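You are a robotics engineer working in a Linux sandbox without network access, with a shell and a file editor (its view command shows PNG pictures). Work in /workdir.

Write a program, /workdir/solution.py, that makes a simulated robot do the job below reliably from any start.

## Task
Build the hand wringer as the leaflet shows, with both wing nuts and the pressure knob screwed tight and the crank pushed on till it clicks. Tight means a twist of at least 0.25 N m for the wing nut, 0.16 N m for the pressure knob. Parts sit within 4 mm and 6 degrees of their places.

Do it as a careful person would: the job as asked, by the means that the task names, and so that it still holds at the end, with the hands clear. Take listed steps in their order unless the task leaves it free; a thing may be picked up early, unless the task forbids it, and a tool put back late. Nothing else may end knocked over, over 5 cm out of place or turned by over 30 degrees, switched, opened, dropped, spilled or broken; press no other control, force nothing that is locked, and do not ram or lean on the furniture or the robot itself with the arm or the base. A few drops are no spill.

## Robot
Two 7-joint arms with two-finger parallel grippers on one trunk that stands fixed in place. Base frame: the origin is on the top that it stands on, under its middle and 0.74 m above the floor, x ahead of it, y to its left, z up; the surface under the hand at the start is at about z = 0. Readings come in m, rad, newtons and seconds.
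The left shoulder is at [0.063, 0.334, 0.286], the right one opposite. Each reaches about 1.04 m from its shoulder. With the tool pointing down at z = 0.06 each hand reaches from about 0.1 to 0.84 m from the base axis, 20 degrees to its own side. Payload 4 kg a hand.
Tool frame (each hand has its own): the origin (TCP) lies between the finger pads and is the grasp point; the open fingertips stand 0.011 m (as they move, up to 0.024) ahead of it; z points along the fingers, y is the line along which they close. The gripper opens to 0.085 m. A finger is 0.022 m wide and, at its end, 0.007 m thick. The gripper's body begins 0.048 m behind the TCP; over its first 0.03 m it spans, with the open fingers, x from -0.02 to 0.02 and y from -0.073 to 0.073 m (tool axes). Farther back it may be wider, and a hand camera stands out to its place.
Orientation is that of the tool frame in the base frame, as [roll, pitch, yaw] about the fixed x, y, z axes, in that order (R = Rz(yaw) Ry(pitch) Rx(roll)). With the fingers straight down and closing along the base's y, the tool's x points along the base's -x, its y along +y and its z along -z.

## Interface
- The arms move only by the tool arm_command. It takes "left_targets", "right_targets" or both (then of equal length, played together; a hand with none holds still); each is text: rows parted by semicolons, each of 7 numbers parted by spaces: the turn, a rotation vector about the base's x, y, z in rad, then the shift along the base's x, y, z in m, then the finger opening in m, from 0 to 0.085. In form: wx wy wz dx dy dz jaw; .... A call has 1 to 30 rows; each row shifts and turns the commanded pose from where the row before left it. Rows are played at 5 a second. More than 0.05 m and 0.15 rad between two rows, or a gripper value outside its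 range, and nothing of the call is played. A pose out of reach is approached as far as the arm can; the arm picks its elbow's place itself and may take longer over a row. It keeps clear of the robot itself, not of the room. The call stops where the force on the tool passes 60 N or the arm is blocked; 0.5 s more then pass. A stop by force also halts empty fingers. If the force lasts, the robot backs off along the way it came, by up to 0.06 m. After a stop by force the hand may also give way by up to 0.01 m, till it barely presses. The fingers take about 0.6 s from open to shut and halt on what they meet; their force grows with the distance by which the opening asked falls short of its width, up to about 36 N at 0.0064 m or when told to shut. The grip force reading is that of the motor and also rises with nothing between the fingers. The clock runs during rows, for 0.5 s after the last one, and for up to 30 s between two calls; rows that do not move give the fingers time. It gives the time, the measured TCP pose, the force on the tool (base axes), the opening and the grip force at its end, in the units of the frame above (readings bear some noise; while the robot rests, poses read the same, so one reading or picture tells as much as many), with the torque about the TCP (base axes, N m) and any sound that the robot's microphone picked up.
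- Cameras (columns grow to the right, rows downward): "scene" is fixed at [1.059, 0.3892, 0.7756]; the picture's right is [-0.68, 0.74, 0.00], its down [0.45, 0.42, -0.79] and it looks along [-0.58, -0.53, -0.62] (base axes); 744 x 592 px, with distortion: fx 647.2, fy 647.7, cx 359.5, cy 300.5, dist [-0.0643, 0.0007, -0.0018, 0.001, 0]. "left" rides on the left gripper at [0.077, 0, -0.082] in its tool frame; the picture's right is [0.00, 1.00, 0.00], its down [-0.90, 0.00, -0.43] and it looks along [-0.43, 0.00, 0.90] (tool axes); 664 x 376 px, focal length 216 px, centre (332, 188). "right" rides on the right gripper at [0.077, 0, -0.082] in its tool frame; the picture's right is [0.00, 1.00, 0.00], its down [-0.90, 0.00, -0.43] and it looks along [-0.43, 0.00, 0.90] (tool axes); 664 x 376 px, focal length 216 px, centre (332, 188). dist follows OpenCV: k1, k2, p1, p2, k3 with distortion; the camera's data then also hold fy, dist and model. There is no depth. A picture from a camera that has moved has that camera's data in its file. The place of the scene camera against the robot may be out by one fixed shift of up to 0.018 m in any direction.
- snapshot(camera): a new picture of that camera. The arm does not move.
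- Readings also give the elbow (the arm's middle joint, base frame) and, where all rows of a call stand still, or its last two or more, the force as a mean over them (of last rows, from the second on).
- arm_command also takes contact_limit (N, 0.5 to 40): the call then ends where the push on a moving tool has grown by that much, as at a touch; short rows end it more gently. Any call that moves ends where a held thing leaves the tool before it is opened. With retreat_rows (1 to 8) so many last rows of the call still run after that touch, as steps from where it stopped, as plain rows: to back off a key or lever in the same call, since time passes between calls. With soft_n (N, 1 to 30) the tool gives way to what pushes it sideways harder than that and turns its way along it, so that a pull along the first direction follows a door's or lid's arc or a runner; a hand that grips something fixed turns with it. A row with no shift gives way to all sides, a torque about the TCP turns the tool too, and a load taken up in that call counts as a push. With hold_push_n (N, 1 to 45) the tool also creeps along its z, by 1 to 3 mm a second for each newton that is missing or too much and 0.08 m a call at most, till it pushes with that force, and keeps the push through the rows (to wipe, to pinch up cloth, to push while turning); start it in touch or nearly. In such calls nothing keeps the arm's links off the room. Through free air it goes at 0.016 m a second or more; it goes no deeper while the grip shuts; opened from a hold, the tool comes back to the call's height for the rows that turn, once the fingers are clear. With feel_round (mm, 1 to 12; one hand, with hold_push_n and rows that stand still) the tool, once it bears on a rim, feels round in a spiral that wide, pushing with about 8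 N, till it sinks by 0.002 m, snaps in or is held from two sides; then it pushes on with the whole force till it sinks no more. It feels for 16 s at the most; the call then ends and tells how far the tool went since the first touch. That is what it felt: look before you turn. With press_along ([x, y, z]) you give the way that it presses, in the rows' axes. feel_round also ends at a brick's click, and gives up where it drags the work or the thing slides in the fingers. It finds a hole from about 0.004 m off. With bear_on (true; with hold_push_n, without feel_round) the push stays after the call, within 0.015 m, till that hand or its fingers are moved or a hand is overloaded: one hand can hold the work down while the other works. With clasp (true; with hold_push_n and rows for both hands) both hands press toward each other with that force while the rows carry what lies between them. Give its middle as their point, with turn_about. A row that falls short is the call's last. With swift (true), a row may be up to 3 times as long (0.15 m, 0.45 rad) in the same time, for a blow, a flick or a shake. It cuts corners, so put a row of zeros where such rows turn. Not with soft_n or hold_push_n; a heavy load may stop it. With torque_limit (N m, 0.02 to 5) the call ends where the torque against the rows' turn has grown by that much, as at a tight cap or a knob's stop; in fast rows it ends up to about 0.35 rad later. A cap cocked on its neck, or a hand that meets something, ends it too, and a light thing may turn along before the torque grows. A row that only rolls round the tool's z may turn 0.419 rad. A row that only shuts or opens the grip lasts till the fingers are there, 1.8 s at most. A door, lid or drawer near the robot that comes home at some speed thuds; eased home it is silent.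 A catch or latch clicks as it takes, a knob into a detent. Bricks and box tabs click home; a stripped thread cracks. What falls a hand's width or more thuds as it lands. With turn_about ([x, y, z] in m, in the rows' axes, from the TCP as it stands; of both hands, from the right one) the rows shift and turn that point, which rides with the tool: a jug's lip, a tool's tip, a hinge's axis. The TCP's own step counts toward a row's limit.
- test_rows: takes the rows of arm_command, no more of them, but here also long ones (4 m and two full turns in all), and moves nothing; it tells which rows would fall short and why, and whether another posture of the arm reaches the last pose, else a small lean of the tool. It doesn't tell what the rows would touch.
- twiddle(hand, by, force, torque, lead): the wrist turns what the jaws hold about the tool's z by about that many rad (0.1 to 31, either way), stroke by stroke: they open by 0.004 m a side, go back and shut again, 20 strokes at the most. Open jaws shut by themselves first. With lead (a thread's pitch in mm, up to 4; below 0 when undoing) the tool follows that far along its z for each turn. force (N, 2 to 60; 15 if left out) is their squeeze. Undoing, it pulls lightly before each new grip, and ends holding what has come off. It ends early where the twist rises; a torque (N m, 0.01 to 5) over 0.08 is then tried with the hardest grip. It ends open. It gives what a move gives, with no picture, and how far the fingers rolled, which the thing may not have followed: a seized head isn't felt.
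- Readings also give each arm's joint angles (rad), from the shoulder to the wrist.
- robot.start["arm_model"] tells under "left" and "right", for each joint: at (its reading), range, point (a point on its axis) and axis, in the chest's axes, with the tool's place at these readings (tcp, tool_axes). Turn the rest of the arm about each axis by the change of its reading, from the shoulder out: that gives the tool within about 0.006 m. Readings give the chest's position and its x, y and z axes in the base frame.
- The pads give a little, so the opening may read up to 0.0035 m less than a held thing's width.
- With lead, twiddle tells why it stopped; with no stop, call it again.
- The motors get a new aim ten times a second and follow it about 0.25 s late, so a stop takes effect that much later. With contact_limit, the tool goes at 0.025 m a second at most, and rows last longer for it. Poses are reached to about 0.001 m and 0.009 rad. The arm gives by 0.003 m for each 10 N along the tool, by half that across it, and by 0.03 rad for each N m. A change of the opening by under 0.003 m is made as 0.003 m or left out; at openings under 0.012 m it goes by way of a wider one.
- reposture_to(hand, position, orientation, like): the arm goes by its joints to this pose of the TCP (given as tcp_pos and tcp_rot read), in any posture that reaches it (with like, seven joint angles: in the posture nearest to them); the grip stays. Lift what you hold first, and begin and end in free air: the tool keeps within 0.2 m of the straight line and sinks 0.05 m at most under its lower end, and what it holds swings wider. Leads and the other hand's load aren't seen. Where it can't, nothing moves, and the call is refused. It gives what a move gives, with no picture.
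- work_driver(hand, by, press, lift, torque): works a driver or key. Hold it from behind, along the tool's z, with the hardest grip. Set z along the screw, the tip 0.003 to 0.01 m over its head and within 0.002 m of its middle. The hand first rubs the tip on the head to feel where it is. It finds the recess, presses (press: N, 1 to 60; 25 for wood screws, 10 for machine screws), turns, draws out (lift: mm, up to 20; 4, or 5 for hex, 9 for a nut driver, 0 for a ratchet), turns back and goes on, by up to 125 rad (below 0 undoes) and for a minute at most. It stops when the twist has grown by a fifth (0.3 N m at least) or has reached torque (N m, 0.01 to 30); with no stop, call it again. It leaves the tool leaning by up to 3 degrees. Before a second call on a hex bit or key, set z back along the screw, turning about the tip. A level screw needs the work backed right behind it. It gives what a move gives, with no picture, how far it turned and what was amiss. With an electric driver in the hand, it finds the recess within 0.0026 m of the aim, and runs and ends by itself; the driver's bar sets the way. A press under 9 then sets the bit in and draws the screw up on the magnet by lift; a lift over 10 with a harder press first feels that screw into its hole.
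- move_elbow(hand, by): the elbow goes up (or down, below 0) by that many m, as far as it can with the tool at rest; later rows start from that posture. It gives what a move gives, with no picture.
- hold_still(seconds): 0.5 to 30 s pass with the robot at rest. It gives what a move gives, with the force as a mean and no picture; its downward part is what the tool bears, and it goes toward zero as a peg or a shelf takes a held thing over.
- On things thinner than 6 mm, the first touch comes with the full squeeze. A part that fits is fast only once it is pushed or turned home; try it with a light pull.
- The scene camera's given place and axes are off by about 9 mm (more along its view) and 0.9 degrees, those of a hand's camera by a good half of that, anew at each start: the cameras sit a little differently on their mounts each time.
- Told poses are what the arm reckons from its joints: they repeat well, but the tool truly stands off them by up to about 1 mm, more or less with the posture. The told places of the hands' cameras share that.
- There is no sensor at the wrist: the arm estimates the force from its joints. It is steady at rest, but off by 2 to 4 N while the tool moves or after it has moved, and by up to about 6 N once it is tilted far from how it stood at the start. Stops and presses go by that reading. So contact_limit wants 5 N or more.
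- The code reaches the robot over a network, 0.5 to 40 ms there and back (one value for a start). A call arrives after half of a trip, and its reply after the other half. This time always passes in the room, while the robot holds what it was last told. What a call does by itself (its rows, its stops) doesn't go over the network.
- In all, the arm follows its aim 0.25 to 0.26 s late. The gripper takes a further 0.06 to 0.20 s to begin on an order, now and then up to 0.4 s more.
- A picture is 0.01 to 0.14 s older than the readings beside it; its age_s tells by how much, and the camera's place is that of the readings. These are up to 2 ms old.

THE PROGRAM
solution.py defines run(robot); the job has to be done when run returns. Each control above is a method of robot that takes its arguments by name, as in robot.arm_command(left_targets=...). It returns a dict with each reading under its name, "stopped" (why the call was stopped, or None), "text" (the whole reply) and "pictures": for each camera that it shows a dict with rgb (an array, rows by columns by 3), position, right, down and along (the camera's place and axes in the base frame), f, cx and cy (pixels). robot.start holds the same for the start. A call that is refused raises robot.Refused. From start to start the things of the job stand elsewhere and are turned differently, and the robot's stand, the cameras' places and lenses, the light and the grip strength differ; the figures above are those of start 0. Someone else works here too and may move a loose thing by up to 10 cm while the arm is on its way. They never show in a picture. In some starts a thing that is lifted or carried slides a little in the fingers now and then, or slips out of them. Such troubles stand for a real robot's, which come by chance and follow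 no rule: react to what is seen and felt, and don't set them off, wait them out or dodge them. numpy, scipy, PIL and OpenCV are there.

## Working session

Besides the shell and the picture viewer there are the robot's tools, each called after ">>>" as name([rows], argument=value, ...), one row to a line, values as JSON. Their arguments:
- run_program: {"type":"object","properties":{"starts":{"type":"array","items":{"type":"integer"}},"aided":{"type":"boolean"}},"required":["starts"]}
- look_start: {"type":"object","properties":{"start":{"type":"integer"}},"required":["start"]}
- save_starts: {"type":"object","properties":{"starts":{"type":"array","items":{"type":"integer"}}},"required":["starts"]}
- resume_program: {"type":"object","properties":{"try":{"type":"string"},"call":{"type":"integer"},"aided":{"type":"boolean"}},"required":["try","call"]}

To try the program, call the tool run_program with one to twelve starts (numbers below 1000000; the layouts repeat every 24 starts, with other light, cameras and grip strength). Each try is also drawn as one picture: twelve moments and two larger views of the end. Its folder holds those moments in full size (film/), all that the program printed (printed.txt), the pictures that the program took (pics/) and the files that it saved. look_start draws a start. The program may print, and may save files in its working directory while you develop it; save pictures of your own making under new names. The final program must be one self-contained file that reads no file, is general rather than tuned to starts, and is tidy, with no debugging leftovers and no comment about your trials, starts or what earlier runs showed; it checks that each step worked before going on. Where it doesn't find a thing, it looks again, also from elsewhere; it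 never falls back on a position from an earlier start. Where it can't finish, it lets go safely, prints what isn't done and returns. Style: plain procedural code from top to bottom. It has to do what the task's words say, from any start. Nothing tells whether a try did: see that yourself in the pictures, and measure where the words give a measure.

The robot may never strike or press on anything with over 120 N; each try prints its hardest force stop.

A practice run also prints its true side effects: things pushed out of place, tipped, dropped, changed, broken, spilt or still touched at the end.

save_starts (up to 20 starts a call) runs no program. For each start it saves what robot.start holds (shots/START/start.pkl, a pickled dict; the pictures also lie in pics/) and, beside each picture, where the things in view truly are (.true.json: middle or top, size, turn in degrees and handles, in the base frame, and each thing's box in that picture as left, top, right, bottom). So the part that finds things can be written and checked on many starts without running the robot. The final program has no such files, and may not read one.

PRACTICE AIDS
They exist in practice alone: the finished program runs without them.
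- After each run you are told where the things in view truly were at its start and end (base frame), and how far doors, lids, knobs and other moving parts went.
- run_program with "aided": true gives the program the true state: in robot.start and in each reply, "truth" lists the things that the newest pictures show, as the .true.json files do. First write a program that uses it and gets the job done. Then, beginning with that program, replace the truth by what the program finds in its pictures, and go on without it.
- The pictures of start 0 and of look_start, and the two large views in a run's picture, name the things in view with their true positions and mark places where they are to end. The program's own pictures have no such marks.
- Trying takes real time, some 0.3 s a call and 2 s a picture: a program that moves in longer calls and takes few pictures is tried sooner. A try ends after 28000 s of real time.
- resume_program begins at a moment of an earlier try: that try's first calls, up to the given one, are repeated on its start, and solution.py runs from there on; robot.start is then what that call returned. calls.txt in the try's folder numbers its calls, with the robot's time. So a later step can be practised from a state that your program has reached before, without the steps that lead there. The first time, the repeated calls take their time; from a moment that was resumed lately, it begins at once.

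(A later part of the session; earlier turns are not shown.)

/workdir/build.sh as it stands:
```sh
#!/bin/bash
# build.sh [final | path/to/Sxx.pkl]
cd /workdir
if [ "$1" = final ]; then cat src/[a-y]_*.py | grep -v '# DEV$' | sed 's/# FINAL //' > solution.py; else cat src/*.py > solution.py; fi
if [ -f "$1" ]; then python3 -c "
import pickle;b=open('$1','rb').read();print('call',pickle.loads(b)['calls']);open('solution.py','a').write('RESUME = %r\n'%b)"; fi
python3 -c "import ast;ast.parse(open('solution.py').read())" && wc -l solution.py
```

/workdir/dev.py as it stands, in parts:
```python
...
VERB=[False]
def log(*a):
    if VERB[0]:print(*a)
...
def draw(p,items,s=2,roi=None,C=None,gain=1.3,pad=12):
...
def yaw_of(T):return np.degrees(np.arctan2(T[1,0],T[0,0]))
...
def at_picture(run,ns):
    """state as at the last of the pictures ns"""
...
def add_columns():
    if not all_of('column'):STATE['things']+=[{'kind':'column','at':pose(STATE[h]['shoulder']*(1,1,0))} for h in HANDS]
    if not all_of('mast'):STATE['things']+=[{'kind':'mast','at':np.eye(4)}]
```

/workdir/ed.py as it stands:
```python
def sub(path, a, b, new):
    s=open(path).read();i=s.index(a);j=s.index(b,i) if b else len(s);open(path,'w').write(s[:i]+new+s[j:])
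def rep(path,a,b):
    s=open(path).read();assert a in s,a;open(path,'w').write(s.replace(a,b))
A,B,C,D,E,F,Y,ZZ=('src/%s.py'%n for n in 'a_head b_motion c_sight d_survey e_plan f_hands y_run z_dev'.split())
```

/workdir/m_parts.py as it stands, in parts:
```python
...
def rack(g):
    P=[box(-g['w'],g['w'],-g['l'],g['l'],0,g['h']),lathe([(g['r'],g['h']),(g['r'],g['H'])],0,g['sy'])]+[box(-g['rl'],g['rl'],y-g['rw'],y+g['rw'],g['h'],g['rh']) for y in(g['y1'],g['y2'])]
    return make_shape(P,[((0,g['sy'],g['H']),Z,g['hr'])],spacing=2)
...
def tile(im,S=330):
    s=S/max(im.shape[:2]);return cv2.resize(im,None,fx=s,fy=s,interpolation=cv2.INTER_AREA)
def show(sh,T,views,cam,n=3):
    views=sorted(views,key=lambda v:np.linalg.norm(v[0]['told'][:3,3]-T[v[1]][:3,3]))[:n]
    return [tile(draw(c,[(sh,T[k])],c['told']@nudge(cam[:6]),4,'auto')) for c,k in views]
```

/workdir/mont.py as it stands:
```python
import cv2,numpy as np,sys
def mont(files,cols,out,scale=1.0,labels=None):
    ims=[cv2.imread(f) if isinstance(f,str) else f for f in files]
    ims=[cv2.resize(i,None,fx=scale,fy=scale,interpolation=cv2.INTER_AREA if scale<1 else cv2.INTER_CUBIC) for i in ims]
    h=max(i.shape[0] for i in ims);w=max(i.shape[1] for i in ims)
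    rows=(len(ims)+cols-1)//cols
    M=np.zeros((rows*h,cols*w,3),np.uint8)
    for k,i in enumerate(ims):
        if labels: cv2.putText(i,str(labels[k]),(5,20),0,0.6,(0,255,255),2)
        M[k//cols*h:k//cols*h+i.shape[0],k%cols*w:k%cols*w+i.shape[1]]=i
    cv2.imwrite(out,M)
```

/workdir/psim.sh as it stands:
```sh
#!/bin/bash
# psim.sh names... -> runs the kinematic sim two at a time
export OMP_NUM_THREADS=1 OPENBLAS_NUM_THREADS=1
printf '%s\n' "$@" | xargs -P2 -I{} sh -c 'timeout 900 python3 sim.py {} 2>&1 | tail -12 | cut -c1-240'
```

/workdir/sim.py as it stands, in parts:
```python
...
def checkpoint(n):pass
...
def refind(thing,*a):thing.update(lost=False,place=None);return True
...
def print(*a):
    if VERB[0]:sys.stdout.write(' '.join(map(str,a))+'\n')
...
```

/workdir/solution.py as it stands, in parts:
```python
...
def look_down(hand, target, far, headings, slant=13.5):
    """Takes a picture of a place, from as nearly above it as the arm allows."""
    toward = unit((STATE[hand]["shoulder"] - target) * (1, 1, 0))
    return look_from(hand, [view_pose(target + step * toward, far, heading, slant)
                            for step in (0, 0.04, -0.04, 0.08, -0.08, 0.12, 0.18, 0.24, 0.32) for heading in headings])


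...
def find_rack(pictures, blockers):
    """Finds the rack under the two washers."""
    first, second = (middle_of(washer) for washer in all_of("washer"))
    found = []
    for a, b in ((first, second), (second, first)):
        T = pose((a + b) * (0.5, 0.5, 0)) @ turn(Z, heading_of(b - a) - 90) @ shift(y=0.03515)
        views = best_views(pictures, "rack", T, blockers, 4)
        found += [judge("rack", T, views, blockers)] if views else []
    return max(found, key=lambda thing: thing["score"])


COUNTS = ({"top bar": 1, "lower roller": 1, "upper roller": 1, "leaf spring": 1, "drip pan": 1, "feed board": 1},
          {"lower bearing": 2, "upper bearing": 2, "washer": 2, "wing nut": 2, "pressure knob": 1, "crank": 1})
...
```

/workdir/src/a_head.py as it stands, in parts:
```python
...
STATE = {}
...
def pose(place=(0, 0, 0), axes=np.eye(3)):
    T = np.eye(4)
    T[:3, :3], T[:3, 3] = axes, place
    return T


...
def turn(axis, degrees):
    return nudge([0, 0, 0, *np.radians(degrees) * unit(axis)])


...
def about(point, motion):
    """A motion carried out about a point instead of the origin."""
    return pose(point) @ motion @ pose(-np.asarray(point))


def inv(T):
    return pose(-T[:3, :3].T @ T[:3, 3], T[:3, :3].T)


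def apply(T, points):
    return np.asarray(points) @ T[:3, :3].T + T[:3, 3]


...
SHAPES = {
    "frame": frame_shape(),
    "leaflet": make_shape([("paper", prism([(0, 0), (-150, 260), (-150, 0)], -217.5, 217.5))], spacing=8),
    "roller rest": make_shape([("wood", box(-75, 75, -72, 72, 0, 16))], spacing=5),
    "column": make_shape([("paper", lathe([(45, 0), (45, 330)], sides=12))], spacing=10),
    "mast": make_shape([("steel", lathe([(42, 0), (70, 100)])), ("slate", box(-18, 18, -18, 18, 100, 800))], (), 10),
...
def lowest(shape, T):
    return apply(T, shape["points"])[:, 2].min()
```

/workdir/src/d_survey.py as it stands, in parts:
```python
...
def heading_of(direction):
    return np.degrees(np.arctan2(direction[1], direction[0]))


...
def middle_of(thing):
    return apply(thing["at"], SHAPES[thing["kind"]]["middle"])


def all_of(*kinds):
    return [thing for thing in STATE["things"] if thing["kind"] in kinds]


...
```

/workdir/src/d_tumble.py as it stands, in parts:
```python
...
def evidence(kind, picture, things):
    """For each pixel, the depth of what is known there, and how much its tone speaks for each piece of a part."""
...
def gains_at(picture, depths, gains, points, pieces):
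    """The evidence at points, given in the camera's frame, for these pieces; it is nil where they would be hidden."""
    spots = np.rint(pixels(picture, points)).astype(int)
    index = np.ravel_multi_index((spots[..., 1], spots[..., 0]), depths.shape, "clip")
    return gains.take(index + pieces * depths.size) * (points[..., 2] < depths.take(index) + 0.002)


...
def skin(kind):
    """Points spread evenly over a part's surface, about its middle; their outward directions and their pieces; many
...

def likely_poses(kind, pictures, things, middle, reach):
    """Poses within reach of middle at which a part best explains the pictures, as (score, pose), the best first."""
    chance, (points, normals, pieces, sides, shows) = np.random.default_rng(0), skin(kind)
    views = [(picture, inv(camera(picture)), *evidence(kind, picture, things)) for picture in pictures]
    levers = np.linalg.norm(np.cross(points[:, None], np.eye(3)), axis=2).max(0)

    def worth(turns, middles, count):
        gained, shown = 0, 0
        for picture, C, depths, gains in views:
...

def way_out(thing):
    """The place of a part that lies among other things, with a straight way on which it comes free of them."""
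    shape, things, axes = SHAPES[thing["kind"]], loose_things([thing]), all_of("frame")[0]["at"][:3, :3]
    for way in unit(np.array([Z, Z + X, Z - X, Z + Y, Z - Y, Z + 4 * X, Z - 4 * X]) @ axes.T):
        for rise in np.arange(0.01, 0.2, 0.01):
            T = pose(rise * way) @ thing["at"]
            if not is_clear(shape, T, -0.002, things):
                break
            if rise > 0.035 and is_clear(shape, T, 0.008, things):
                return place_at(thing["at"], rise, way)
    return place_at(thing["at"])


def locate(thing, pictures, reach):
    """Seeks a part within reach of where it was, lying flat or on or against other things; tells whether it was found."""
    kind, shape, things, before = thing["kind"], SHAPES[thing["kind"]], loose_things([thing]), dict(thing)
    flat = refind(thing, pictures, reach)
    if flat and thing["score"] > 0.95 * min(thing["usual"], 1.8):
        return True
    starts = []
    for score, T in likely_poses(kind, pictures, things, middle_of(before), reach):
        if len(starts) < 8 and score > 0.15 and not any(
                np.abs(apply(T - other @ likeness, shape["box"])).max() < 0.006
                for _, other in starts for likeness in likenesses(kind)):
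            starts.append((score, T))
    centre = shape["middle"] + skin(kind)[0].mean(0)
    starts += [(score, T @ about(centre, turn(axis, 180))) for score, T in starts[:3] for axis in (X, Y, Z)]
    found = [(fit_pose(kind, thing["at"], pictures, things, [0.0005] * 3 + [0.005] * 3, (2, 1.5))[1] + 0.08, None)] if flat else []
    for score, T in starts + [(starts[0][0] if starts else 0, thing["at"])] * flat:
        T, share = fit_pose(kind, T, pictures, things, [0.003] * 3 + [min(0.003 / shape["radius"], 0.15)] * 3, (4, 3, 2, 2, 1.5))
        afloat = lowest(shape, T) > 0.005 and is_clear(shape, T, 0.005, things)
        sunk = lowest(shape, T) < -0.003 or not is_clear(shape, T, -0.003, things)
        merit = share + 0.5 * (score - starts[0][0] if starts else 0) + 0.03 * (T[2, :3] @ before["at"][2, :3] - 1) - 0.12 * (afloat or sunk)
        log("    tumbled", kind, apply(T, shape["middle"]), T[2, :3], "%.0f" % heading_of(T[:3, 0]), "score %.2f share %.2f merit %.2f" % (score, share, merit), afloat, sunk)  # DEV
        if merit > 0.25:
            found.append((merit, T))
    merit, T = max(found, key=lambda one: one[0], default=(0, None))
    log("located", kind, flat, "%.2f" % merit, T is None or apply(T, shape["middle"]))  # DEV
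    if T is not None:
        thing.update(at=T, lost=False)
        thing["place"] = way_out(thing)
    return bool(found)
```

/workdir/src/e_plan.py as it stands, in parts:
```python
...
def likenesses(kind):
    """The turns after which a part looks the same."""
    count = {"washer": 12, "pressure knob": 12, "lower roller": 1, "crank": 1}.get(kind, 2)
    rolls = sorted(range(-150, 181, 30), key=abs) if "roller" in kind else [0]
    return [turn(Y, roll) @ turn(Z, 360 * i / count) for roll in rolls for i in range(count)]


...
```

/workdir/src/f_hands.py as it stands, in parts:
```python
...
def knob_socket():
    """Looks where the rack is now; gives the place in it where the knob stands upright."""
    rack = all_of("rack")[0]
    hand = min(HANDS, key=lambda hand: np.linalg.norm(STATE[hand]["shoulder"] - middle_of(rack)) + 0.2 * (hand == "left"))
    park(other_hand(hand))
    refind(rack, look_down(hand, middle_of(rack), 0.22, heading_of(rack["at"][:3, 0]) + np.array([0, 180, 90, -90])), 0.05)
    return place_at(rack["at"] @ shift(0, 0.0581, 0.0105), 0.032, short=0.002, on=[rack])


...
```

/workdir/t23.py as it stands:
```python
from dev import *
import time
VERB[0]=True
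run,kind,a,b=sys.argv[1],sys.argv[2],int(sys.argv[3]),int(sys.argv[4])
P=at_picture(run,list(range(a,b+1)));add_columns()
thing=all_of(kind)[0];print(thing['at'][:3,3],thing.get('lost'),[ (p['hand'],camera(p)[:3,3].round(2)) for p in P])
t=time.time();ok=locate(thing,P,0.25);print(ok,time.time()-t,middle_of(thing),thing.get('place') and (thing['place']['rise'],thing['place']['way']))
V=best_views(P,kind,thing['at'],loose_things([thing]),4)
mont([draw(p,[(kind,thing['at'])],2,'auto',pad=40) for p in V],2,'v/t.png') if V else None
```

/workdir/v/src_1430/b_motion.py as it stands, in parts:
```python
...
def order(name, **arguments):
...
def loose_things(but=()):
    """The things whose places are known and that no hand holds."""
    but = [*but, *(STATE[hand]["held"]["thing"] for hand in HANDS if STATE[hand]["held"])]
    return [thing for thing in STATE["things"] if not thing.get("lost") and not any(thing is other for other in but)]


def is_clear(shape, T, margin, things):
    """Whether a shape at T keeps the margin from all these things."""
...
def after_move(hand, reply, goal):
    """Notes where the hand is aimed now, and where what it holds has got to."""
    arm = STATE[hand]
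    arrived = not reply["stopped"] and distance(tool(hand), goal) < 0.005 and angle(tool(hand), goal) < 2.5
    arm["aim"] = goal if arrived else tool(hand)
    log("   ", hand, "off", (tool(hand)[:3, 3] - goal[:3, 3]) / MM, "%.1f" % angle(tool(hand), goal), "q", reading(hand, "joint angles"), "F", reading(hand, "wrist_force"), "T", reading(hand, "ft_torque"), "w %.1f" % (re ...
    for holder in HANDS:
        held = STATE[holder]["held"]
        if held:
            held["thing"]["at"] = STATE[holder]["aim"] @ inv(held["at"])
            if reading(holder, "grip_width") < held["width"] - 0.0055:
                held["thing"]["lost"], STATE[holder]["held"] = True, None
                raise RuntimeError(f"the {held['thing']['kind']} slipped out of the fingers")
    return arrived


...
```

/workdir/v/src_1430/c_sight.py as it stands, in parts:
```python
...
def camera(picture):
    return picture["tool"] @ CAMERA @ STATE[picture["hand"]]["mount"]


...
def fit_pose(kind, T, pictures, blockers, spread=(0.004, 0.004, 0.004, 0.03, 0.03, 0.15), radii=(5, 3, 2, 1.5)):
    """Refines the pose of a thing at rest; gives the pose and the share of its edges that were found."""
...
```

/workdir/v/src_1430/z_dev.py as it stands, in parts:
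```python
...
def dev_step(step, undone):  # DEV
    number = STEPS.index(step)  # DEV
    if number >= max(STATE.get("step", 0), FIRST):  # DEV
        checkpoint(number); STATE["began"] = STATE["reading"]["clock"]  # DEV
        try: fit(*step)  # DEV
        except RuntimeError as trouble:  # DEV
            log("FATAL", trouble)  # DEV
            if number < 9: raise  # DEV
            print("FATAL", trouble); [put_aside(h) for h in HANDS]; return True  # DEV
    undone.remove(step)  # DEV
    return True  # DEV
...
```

```bash
cd /workdir; cat > e.py <<'EOF'
from ed import *
T='src/d_tumble.py'
sub(T,'def likely_poses','def way_out','''def covered(kind, views, turns, middles, count=240):
    """The evidence that a part would cover at each of these poses, and how much of it would show."""
    points, normals, pieces, sides, shows = skin(kind)
    gained, shown = 0, 0
    for picture, C, depths, gains in views:
        axes, places = (C[:3, :3] @ turns.as_matrix()).transpose(0, 2, 1), apply(C, middles)
        local = points[:count] @ axes + places[:, None]
        area = (-np.einsum("ijk,ijk->ij", local, normals[:count] @ axes)).clip(0) / local[..., 2].clip(0.1) ** 3
        area *= shows[(np.einsum("ijk,ik->ij", axes, places) @ sides.T).argmin(1), :count]
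        gain = gains_at(picture, depths, gains, local, pieces[:count])
        gained, shown = gained + np.mean(area * gain, 1), shown + np.mean(area * (gain != 0), 1)
    return gained, shown


def likely_poses(kind, views, middle, reach):
    """A few different poses within reach of middle at which a part covers the most evidence, the best first."""
    shape, points, chance = SHAPES[kind], skin(kind)[0], np.random.default_rng(0)
    levers = np.linalg.norm(np.cross(points[:, None], np.eye(3)), axis=2).max(0)
    spots = chance.uniform((-reach, -reach, 0), (reach, reach, 0.22), (int(4e6 * reach), 3)) + middle * (1, 1, 0)
    spots = spots[(spots[:, :2] @ STATE["top"][:, :2].T + STATE["top"][:, 2]).max(1) < 0.15]
    merits = np.max([sum(gains_at(picture, depths, gains, apply(C, spots), piece) for picture, C, depths, gains in views)
                     for piece in np.unique(shape["colours"], return_index=True)[1]], 0)
    turns = Rotation.from_quat(chance.normal(size=(12000, 4)))
    middles = chance.choice(spots[merits >= merits.max() - 0.5 * abs(merits.max())], len(turns))
    middles -= turns.apply(chance.choice(points, len(turns)))
    for count, step in zip(np.geomspace(800, 60, 30).astype(int), np.geomspace(0.008, 0.0007, 30)):
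        scores = covered(kind, views, turns, middles, min(24000 // count, 240))[0].reshape(8, -1)
        best = scores.argmax(0) * scores.shape[1] + np.arange(scores.shape[1])
        best = np.tile(best[scores.max(0).argsort()[::-1][:count]], 8)
        noise = chance.normal(0, step, (len(best), 6)) * (np.arange(len(best)) >= count)[:, None]
        turns, middles = turns[best] * Rotation.from_rotvec(noise[:, 3:] / levers), middles[best] + 0.6 * noise[:, :3]
    poses = []
    for place, axes in zip(middles[:count], turns.as_matrix()):
        T = pose(place, axes) @ pose(-shape["middle"])
        if len(poses) < 8 and all(np.abs(apply(T - other @ likeness, shape["box"])).max() > 0.006
                                  for other in poses for likeness in likenesses(kind)):
            poses.append(T)
    return poses + [T @ about(shape["middle"] + points.mean(0), turn(axis, 180)) for T in poses[:2] for axis in (X, Y, Z)]


''')
s=open(T).read()
s=s[:s.index('def locate')]+'''def locate(thing, pictures, reach):
    """Seeks a part within reach of where it was, lying flat or on or against other things; tells whether it was found."""
    kind, shape, things, before = thing["kind"], SHAPES[thing["kind"]], loose_things([thing]), dict(thing)
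    flat = refind(thing, pictures, reach)
    if flat and thing["score"] > 0.95 * min(thing["usual"], 1.8):
        return True
    views = [(picture, inv(camera(picture)), *evidence(kind, picture, things)) for picture in pictures]
    spread = np.array([0.003] * 3 + [min(0.003 / shape["radius"], 0.15)] * 3)
    fits = [fit_pose(kind, thing["at"], pictures, things, spread / 20, (2, 1.5))] if flat else []
    fits += [fit_pose(kind, T, pictures, things, spread, (4, 3, 2, 2, 1.5))
             for T in [thing["at"]] + likely_poses(kind, views, middle_of(before), reach)]
    poses, merits = (np.array(values) for values in zip(*fits))
    gained, shown = covered(kind, views, Rotation.from_matrix(poses[:, :3, :3]), poses[:, :3] @ np.r_[shape["middle"], 1])
    merits += gained / (shown[gained.argmax()] + 1e-9) * (kind != "feed board")
    merits += 0.06 * (poses[:, 2, 2] * before["at"][2, 2] - 1) * (shape["radius"] > 0.06 and "roller" not in kind)
    merits -= [0.15 * (lowest(shape, T) < -0.003 or not is_clear(shape, T, -0.003, things)
                       or lowest(shape, T) > 0.005 and is_clear(shape, T, 0.005, things)) for T in poses]
    merits[0] += 0.12 * flat
    for i in merits.argsort()[::-1][:5]: log("    tumbled", i, apply(poses[i], shape["middle"]), poses[i][2, :3], "%.0f" % heading_of(poses[i][:3, 0]), "share %.2f cover %.2f merit %.2f" % (fits[i][1], gained[i] / shown[gained.argmax()], merits[i]))  # DEV
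    log("located", kind, "flat", flat, "best", merits.argmax(), "%.2f" % merits.max(), "first %.2f" % merits[0])  # DEV
    if merits.max() < (0.35 if kind == "feed board" else 0.6) or flat and merits.argmax() == 0:
        return flat
    thing.update(at=poses[merits.argmax()], lost=False)
    thing["place"] = way_out(thing)
    return True
'''
open(T,'w').write(s)
rep(B,'''            held["thing"]["at"] = STATE[holder]["aim"] @ inv(held["at"])
''','''            held["thing"]["at"] = STATE[holder]["aim"] @ inv(held["at"])
            dev_drop(holder)  # DEV
''')
rep(ZZ,'if number < 9: raise','if number in (1, 2, 3, 4, 8) or number < 9 and not DROPS: raise')
rep(ZZ,'checkpoint(number);','checkpoint(number); dev_plan_drop(number);')
open(ZZ,'a').write('''DROPS = False  # DEV
def dev_plan_drop(number):  # DEV
    if not DROPS: return  # DEV
    seed = STATE.setdefault("seed", int(STATE["robot"].start["pictures"]["scene"]["rgb"].sum()) if "scene" in STATE["robot"].start["pictures"] else 0)  # DEV
    first = (0, 0, 5, 7, 9)[seed % 5]; rng = np.random.default_rng([seed, number])  # DEV
    STATE["drop"] = [rng.uniform(1.5, 13), None] if first <= number < first + 8 and rng.random() < 0.55 else None  # DEV
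def dev_drop(hand):  # DEV
    d = STATE.get("drop")  # DEV
    if not d: return  # DEV
    d[1] = d[1] or STATE["reading"]["clock"]  # DEV
    if STATE["reading"]["clock"] - d[1] > d[0]:  # DEV
        STATE["drop"] = None; held = STATE[hand]["held"]  # DEV
        log("DROP", held["thing"]["kind"], "%.1f" % (STATE["reading"]["clock"] - d[1]), middle_of(held["thing"]), "in frame", apply(inv(all_of("frame")[0]["at"]), middle_of(held["thing"])))  # DEV
        for w in (min(0.085, held["width"] + 0.006), STATE[hand]["jaw"]): order("arm_command", **{hand + "_targets": "; ".join(["0 0 0 0 0 0 %.4f" % w] * 4)})  # DEV
''')
EOF
python3 e.py;  OMP_NUM_THREADS=1 python3 t23.py 020_start56 "drip pan" 22 31 | grep -v 'sweep\|judge' | cut -c1-150|tail -n +2;OMP_NUM_THREADS=1 python3 t23.py 020_start62 "top bar" 78 85 | grep -v 'sweep\|judge'| cut -c1-150|tail -n +2; cat v/psim_a.txt | tail -n +15
cat > t26.py <<'EOF'
from dev import *
VERB[0]=True
P=at_picture('020_start62',[150,151]);add_columns();r=all_of('rack')[0];print(r.keys());r['usual']=r['score'];print(r['score'])
for p in P:
  r2=dict(r);print(refind(r,[p],0.05));r.update(r2)
EOF
python3 t26.py | cut -c1-150
```

```text
    tumbled 1 [ 0.32  -0.292  0.03 ] [ 0.094 -0.011  0.996] -177 share 0.67 cover 0.63 merit 1.30
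    tumbled 11 [ 0.32  -0.294  0.029] [-0.094  0.007  0.996] 3 share 0.66 cover 0.62 merit 1.28
    tumbled 2 [ 0.321 -0.29   0.032] [0.063 0.017 0.998] 3 share 0.64 cover 0.64 merit 1.28
    tumbled 14 [ 0.321 -0.288  0.032] [-0.065  0.008  0.998] -177 share 0.62 cover 0.61 merit 1.23
    tumbled 4 [ 0.319 -0.294  0.034] [ 0.241 -0.055  0.969] -176 share 0.57 cover 0.65 merit 1.07
located drip pan flat False best 1 1.30 first -0.90
True 21.233195781707764 [ 0.32  -0.292  0.03 ] (np.float64(0.19), array([-0.001, -0.001,  1.   ]))
refound top bar 1.39 moved [-6.667  1.485  0.317] 176.3 low 0.3
    tumbled 10 [ 0.47  -0.282  0.025] [ 0.204 -0.072  0.976] 171 share 0.85 cover 0.66 merit 1.37
    tumbled 13 [ 0.47  -0.282  0.025] [ 0.201 -0.072  0.977] 171 share 0.85 cover 0.66 merit 1.36
    tumbled 14 [ 0.47  -0.282  0.025] [-0.201  0.072  0.977] -9 share 0.85 cover 0.64 merit 1.35
    tumbled 11 [ 0.47  -0.282  0.025] [-0.204  0.072  0.976] -9 share 0.85 cover 0.64 merit 1.35
    tumbled 3 [ 0.469 -0.281  0.017] [ 0.2    0.072 -0.977] 171 share 0.80 cover 0.71 merit 1.25
located top bar flat True best 10 1.37 first 0.80
True 16.632422924041748 [ 0.47  -0.282  0.025] (np.float64(0.04), array([-0.002,  0.001,  1.   ]))
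020_start62:101 sim 1438 cpu 164 
020_start70:100 sim 662 cpu 114 
    lower bearing x3 51s 
    FATAL wing nut: no grip was found that moves the wing nut
dict_keys(['kind', 'at', 'score'])
1.8728542333870495
  sweep rack 0.91 [ 0.466 -0.23   0.017]
  sweep rack 0.89 [ 0.452 -0.186  0.017]
    judge rack [ 0.505 -0.172  0.017] [ 0. -0.  1.] -180 score 0.76 share 0.15
    judge rack [ 0.515 -0.17   0.017] [-0. -0.  1.] -170 score 1.06 share 0.27
    judge rack [ 0.499 -0.172  0.017] [ 0. -0.  1.] -174 score 0.65 share 0.15
    judge rack [ 0.514 -0.18   0.017] [ 0. -0.  1.] 8 score 0.85 share 0.31
    judge rack [ 0.47  -0.219  0.017] [0. 0. 1.] 102 score 1.05 share 0.15
    judge rack [ 0.469 -0.237  0.017] [-0. -0.  1.] 109 score 1.02 share 0.15
    judge rack [ 0.471 -0.241  0.017] [ 0. -0.  1.] 106 score 0.96 share 0.13
    judge rack [ 0.47  -0.241  0.017] [-0.  0.  1.] -76 score 0.81 share 0.16
    judge rack [ 0.442 -0.174  0.017] [-0.  0.  1.] 158 score 0.71 share 0.12
    judge rack [ 0.452 -0.174  0.017] [-0.  0.  1.] 162 score 1.05 share 0.15
    judge rack [ 0.457 -0.174  0.017] [0. 0. 1.] -19 score 0.76 share 0.15
    judge rack [ 0.461 -0.174  0.017] [0. 0. 1.] -15 score 0.71 share 0.14
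False
  sweep rack 0.91 [ 0.472 -0.21   0.017]
  sweep rack 0.86 [ 0.52  -0.192  0.017]
    judge rack [ 0.514 -0.182  0.017] [ 0. -0.  1.] 1 score 0.92 share 0.33
    judge rack [ 0.515 -0.189  0.017] [ 0. -0.  1.] -176 score 0.85 share 0.29
    judge rack [ 0.502 -0.183  0.017] [ 0. -0.  1.] -178 score 0.73 share 0.20
    judge rack [ 0.499 -0.191  0.017] [ 0. -0.  1.] -172 score 0.69 share 0.19
    judge rack [ 0.48  -0.203  0.017] [ 0. -0.  1.] -138 score 0.69 share 0.15
    judge rack [ 0.478 -0.208  0.017] [-0.  0.  1.] -135 score 0.73 share 0.16
    judge rack [ 0.469 -0.198  0.017] [0. 0. 1.] 43 score 0.66 share 0.16
    judge rack [ 0.463 -0.223  0.017] [-0.  0.  1.] 44 score 0.65 share 0.15
    judge rack [ 0.533 -0.18   0.017] [-0. -0.  1.] -12 score 0.78 share 0.22
    judge rack [ 0.523 -0.196  0.017] [0. 0. 1.] 175 score 0.81 share 0.23
    judge rack [ 0.527 -0.181  0.017] [0. 0. 1.] -3 score 0.89 share 0.31
    judge rack [ 0.521 -0.184  0.017] [ 0. -0.  1.] -9 score 0.79 share 0.24
False
```

```bash
cd /workdir; grep -n "PLAN washer\|PLAN pressure" -A12 runs/020_start62/log.txt | grep "PLAN\|picture" | cut -c1-60 | head -12; cat > t26.py <<'EOF'
from dev import *
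ns=[int(a) for a in sys.argv[1:]]
P=at_picture('020_start62',ns);add_columns();r=all_of('rack')[0];print(r['at'][:3,3],yaw_of(r['at']))
mont([draw(p,[('rack',r['at'])],2,'auto',pad=50) for p in P],3,'v/t.png')
EOF
python3 t26.py 96 97 150 151
```

```text
1807:PLAN washer [('right', 0.0, 0.0), ('right', 1.4, 0.004)
1819-picture 104 right cam-aim [ 0.78  -0.082  0.049] cam-tc
1901:PLAN washer [('right', 0.0, 0.0), ('right', 1.3, 0.006)
1913-picture 110 right cam-aim [0.468 0.599 0.131] cam-tcp [
2565:PLAN pressure knob [('right', 0.1, 0.0), ('right', 0.0,
2577-picture 132 right cam-aim [ 0.064  0.374 -0.423] cam-tc
2620:PLAN pressure knob [('right', 1.3, 0.0), ('right', 1.3,
2625-picture 134 right cam-aim [ 0.31  -0.366 -0.141] cam-tc
2754:PLAN pressure knob [('right', 1.3, 0.0), ('right', 1.3,
2761-picture 141 right cam-aim [-0.076  0.218 -0.061] cam-tc
2809:PLAN pressure knob [('right', 1.3, 0.0), ('right', 1.3,
2818-picture 143 right cam-aim [ 0.311 -0.46  -0.044] cam-tc
[ 0.502 -0.184 -0.   ] 5.865135298281728
```

View /workdir/v/sim_020_start70_100.png

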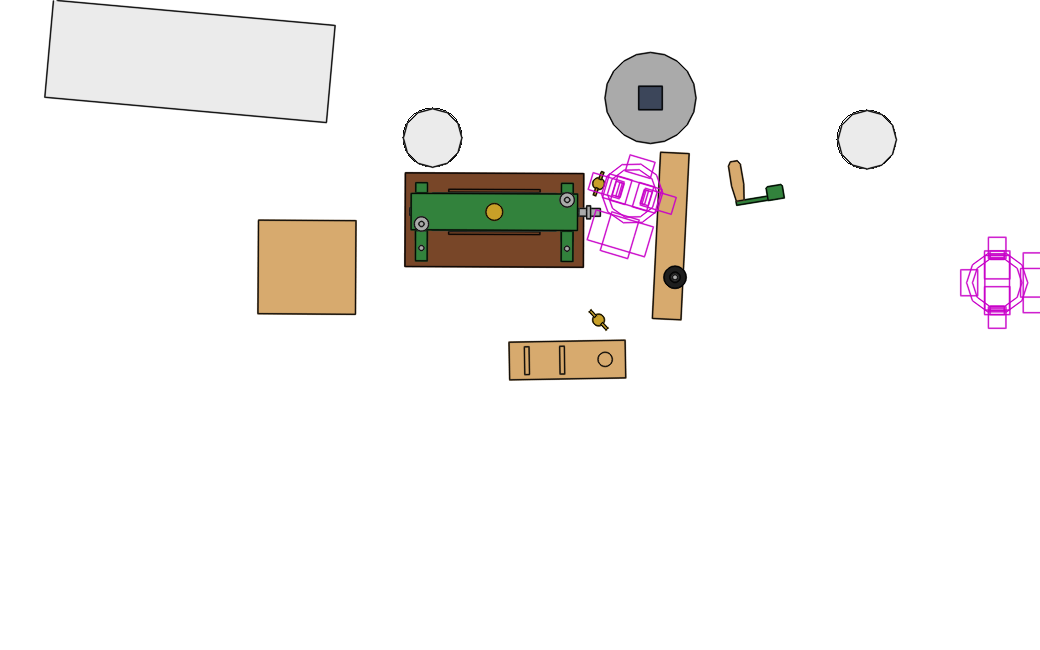

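```bash
cd /workdir; cat > t26.py <<'EOF'
from dev import *
ns=[104,110,132,134]
P=at_picture('020_start62',ns);add_columns();r=all_of('rack')[0];print(r['at'][:3,3],yaw_of(r['at']));r['usual']=r['score']
ims=[]
for p in P:
    r2=dict(r);VERB[0]=False;ok=refind(r,[p],0.05,0.5);print(ok,r['score'],r['at'][:3,3],yaw_of(r['at']));ims.append(draw(p,[('rack',r['at'])],2,'auto',pad=30));r.update(r2)
mont(ims,4,'v/t.png')
EOF
python3 t26.py
```

```text
[ 0.502 -0.184 -0.   ] 5.865135298281728
True 1.1687326204719148 [ 0.489 -0.23   0.   ] -52.37955614981521
True 1.974454989119704 [ 0.521 -0.184 -0.   ] 8.784614727145163
True 1.316417992888334 [ 0.525 -0.186  0.   ] 6.9624195289160715
True 1.4859056825120287 [ 0.514 -0.185  0.   ] 1.7188836342879268
```

View /workdir/v/t.png

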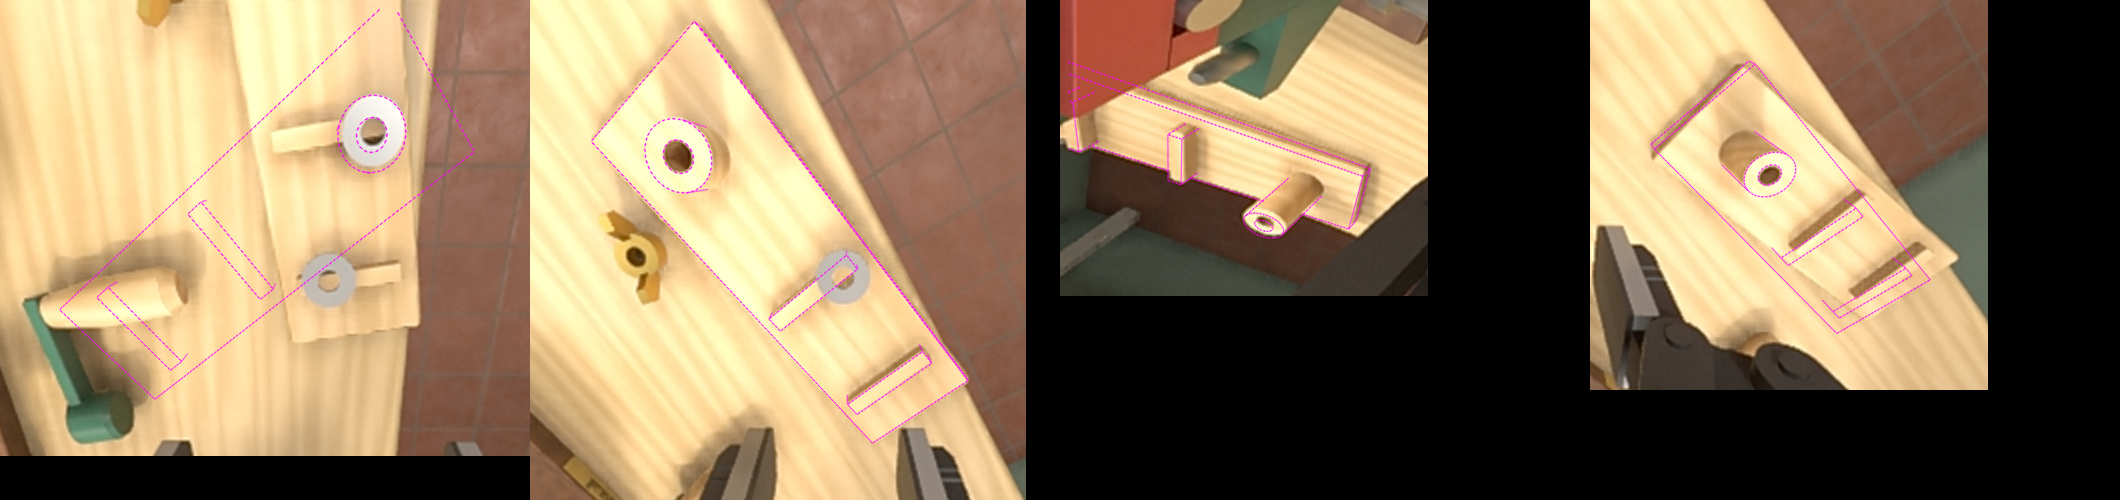

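```bash
cd /workdir; cat > e.py <<'EOF'
from ed import *
rep(F,'''    refind(rack, look_down(hand, middle_of(rack), 0.22, heading_of(rack["at"][:3, 0]) + np.array([0, 180, 90, -90])), 0.05)
''','''    headings = heading_of(rack["at"][:3, 0]) + np.array([0, 180, 30, -150])
    refind(rack, look_down(hand, middle_of(rack), 0.2, headings) + look_down(hand, middle_of(rack), 0.24, headings + 90), 0.05, 0.88)
''')
rep(D,'''    return max(found, key=lambda thing: thing["score"])


COUNTS''','''    rack = max(found, key=lambda thing: thing["score"])
    return {**rack, "usual": rack["score"]}


COUNTS''')
EOF
python3 e.py; pkill -f sim.py; timeout 500 ./psim.sh 020_start57 019_start49; ./build.sh; echo "DROPS = True" >> solution.py
```

```text
020_start57 sim 1088 cpu 76 
019_start49 sim 1071 cpu 80 
2323 solution.py
```

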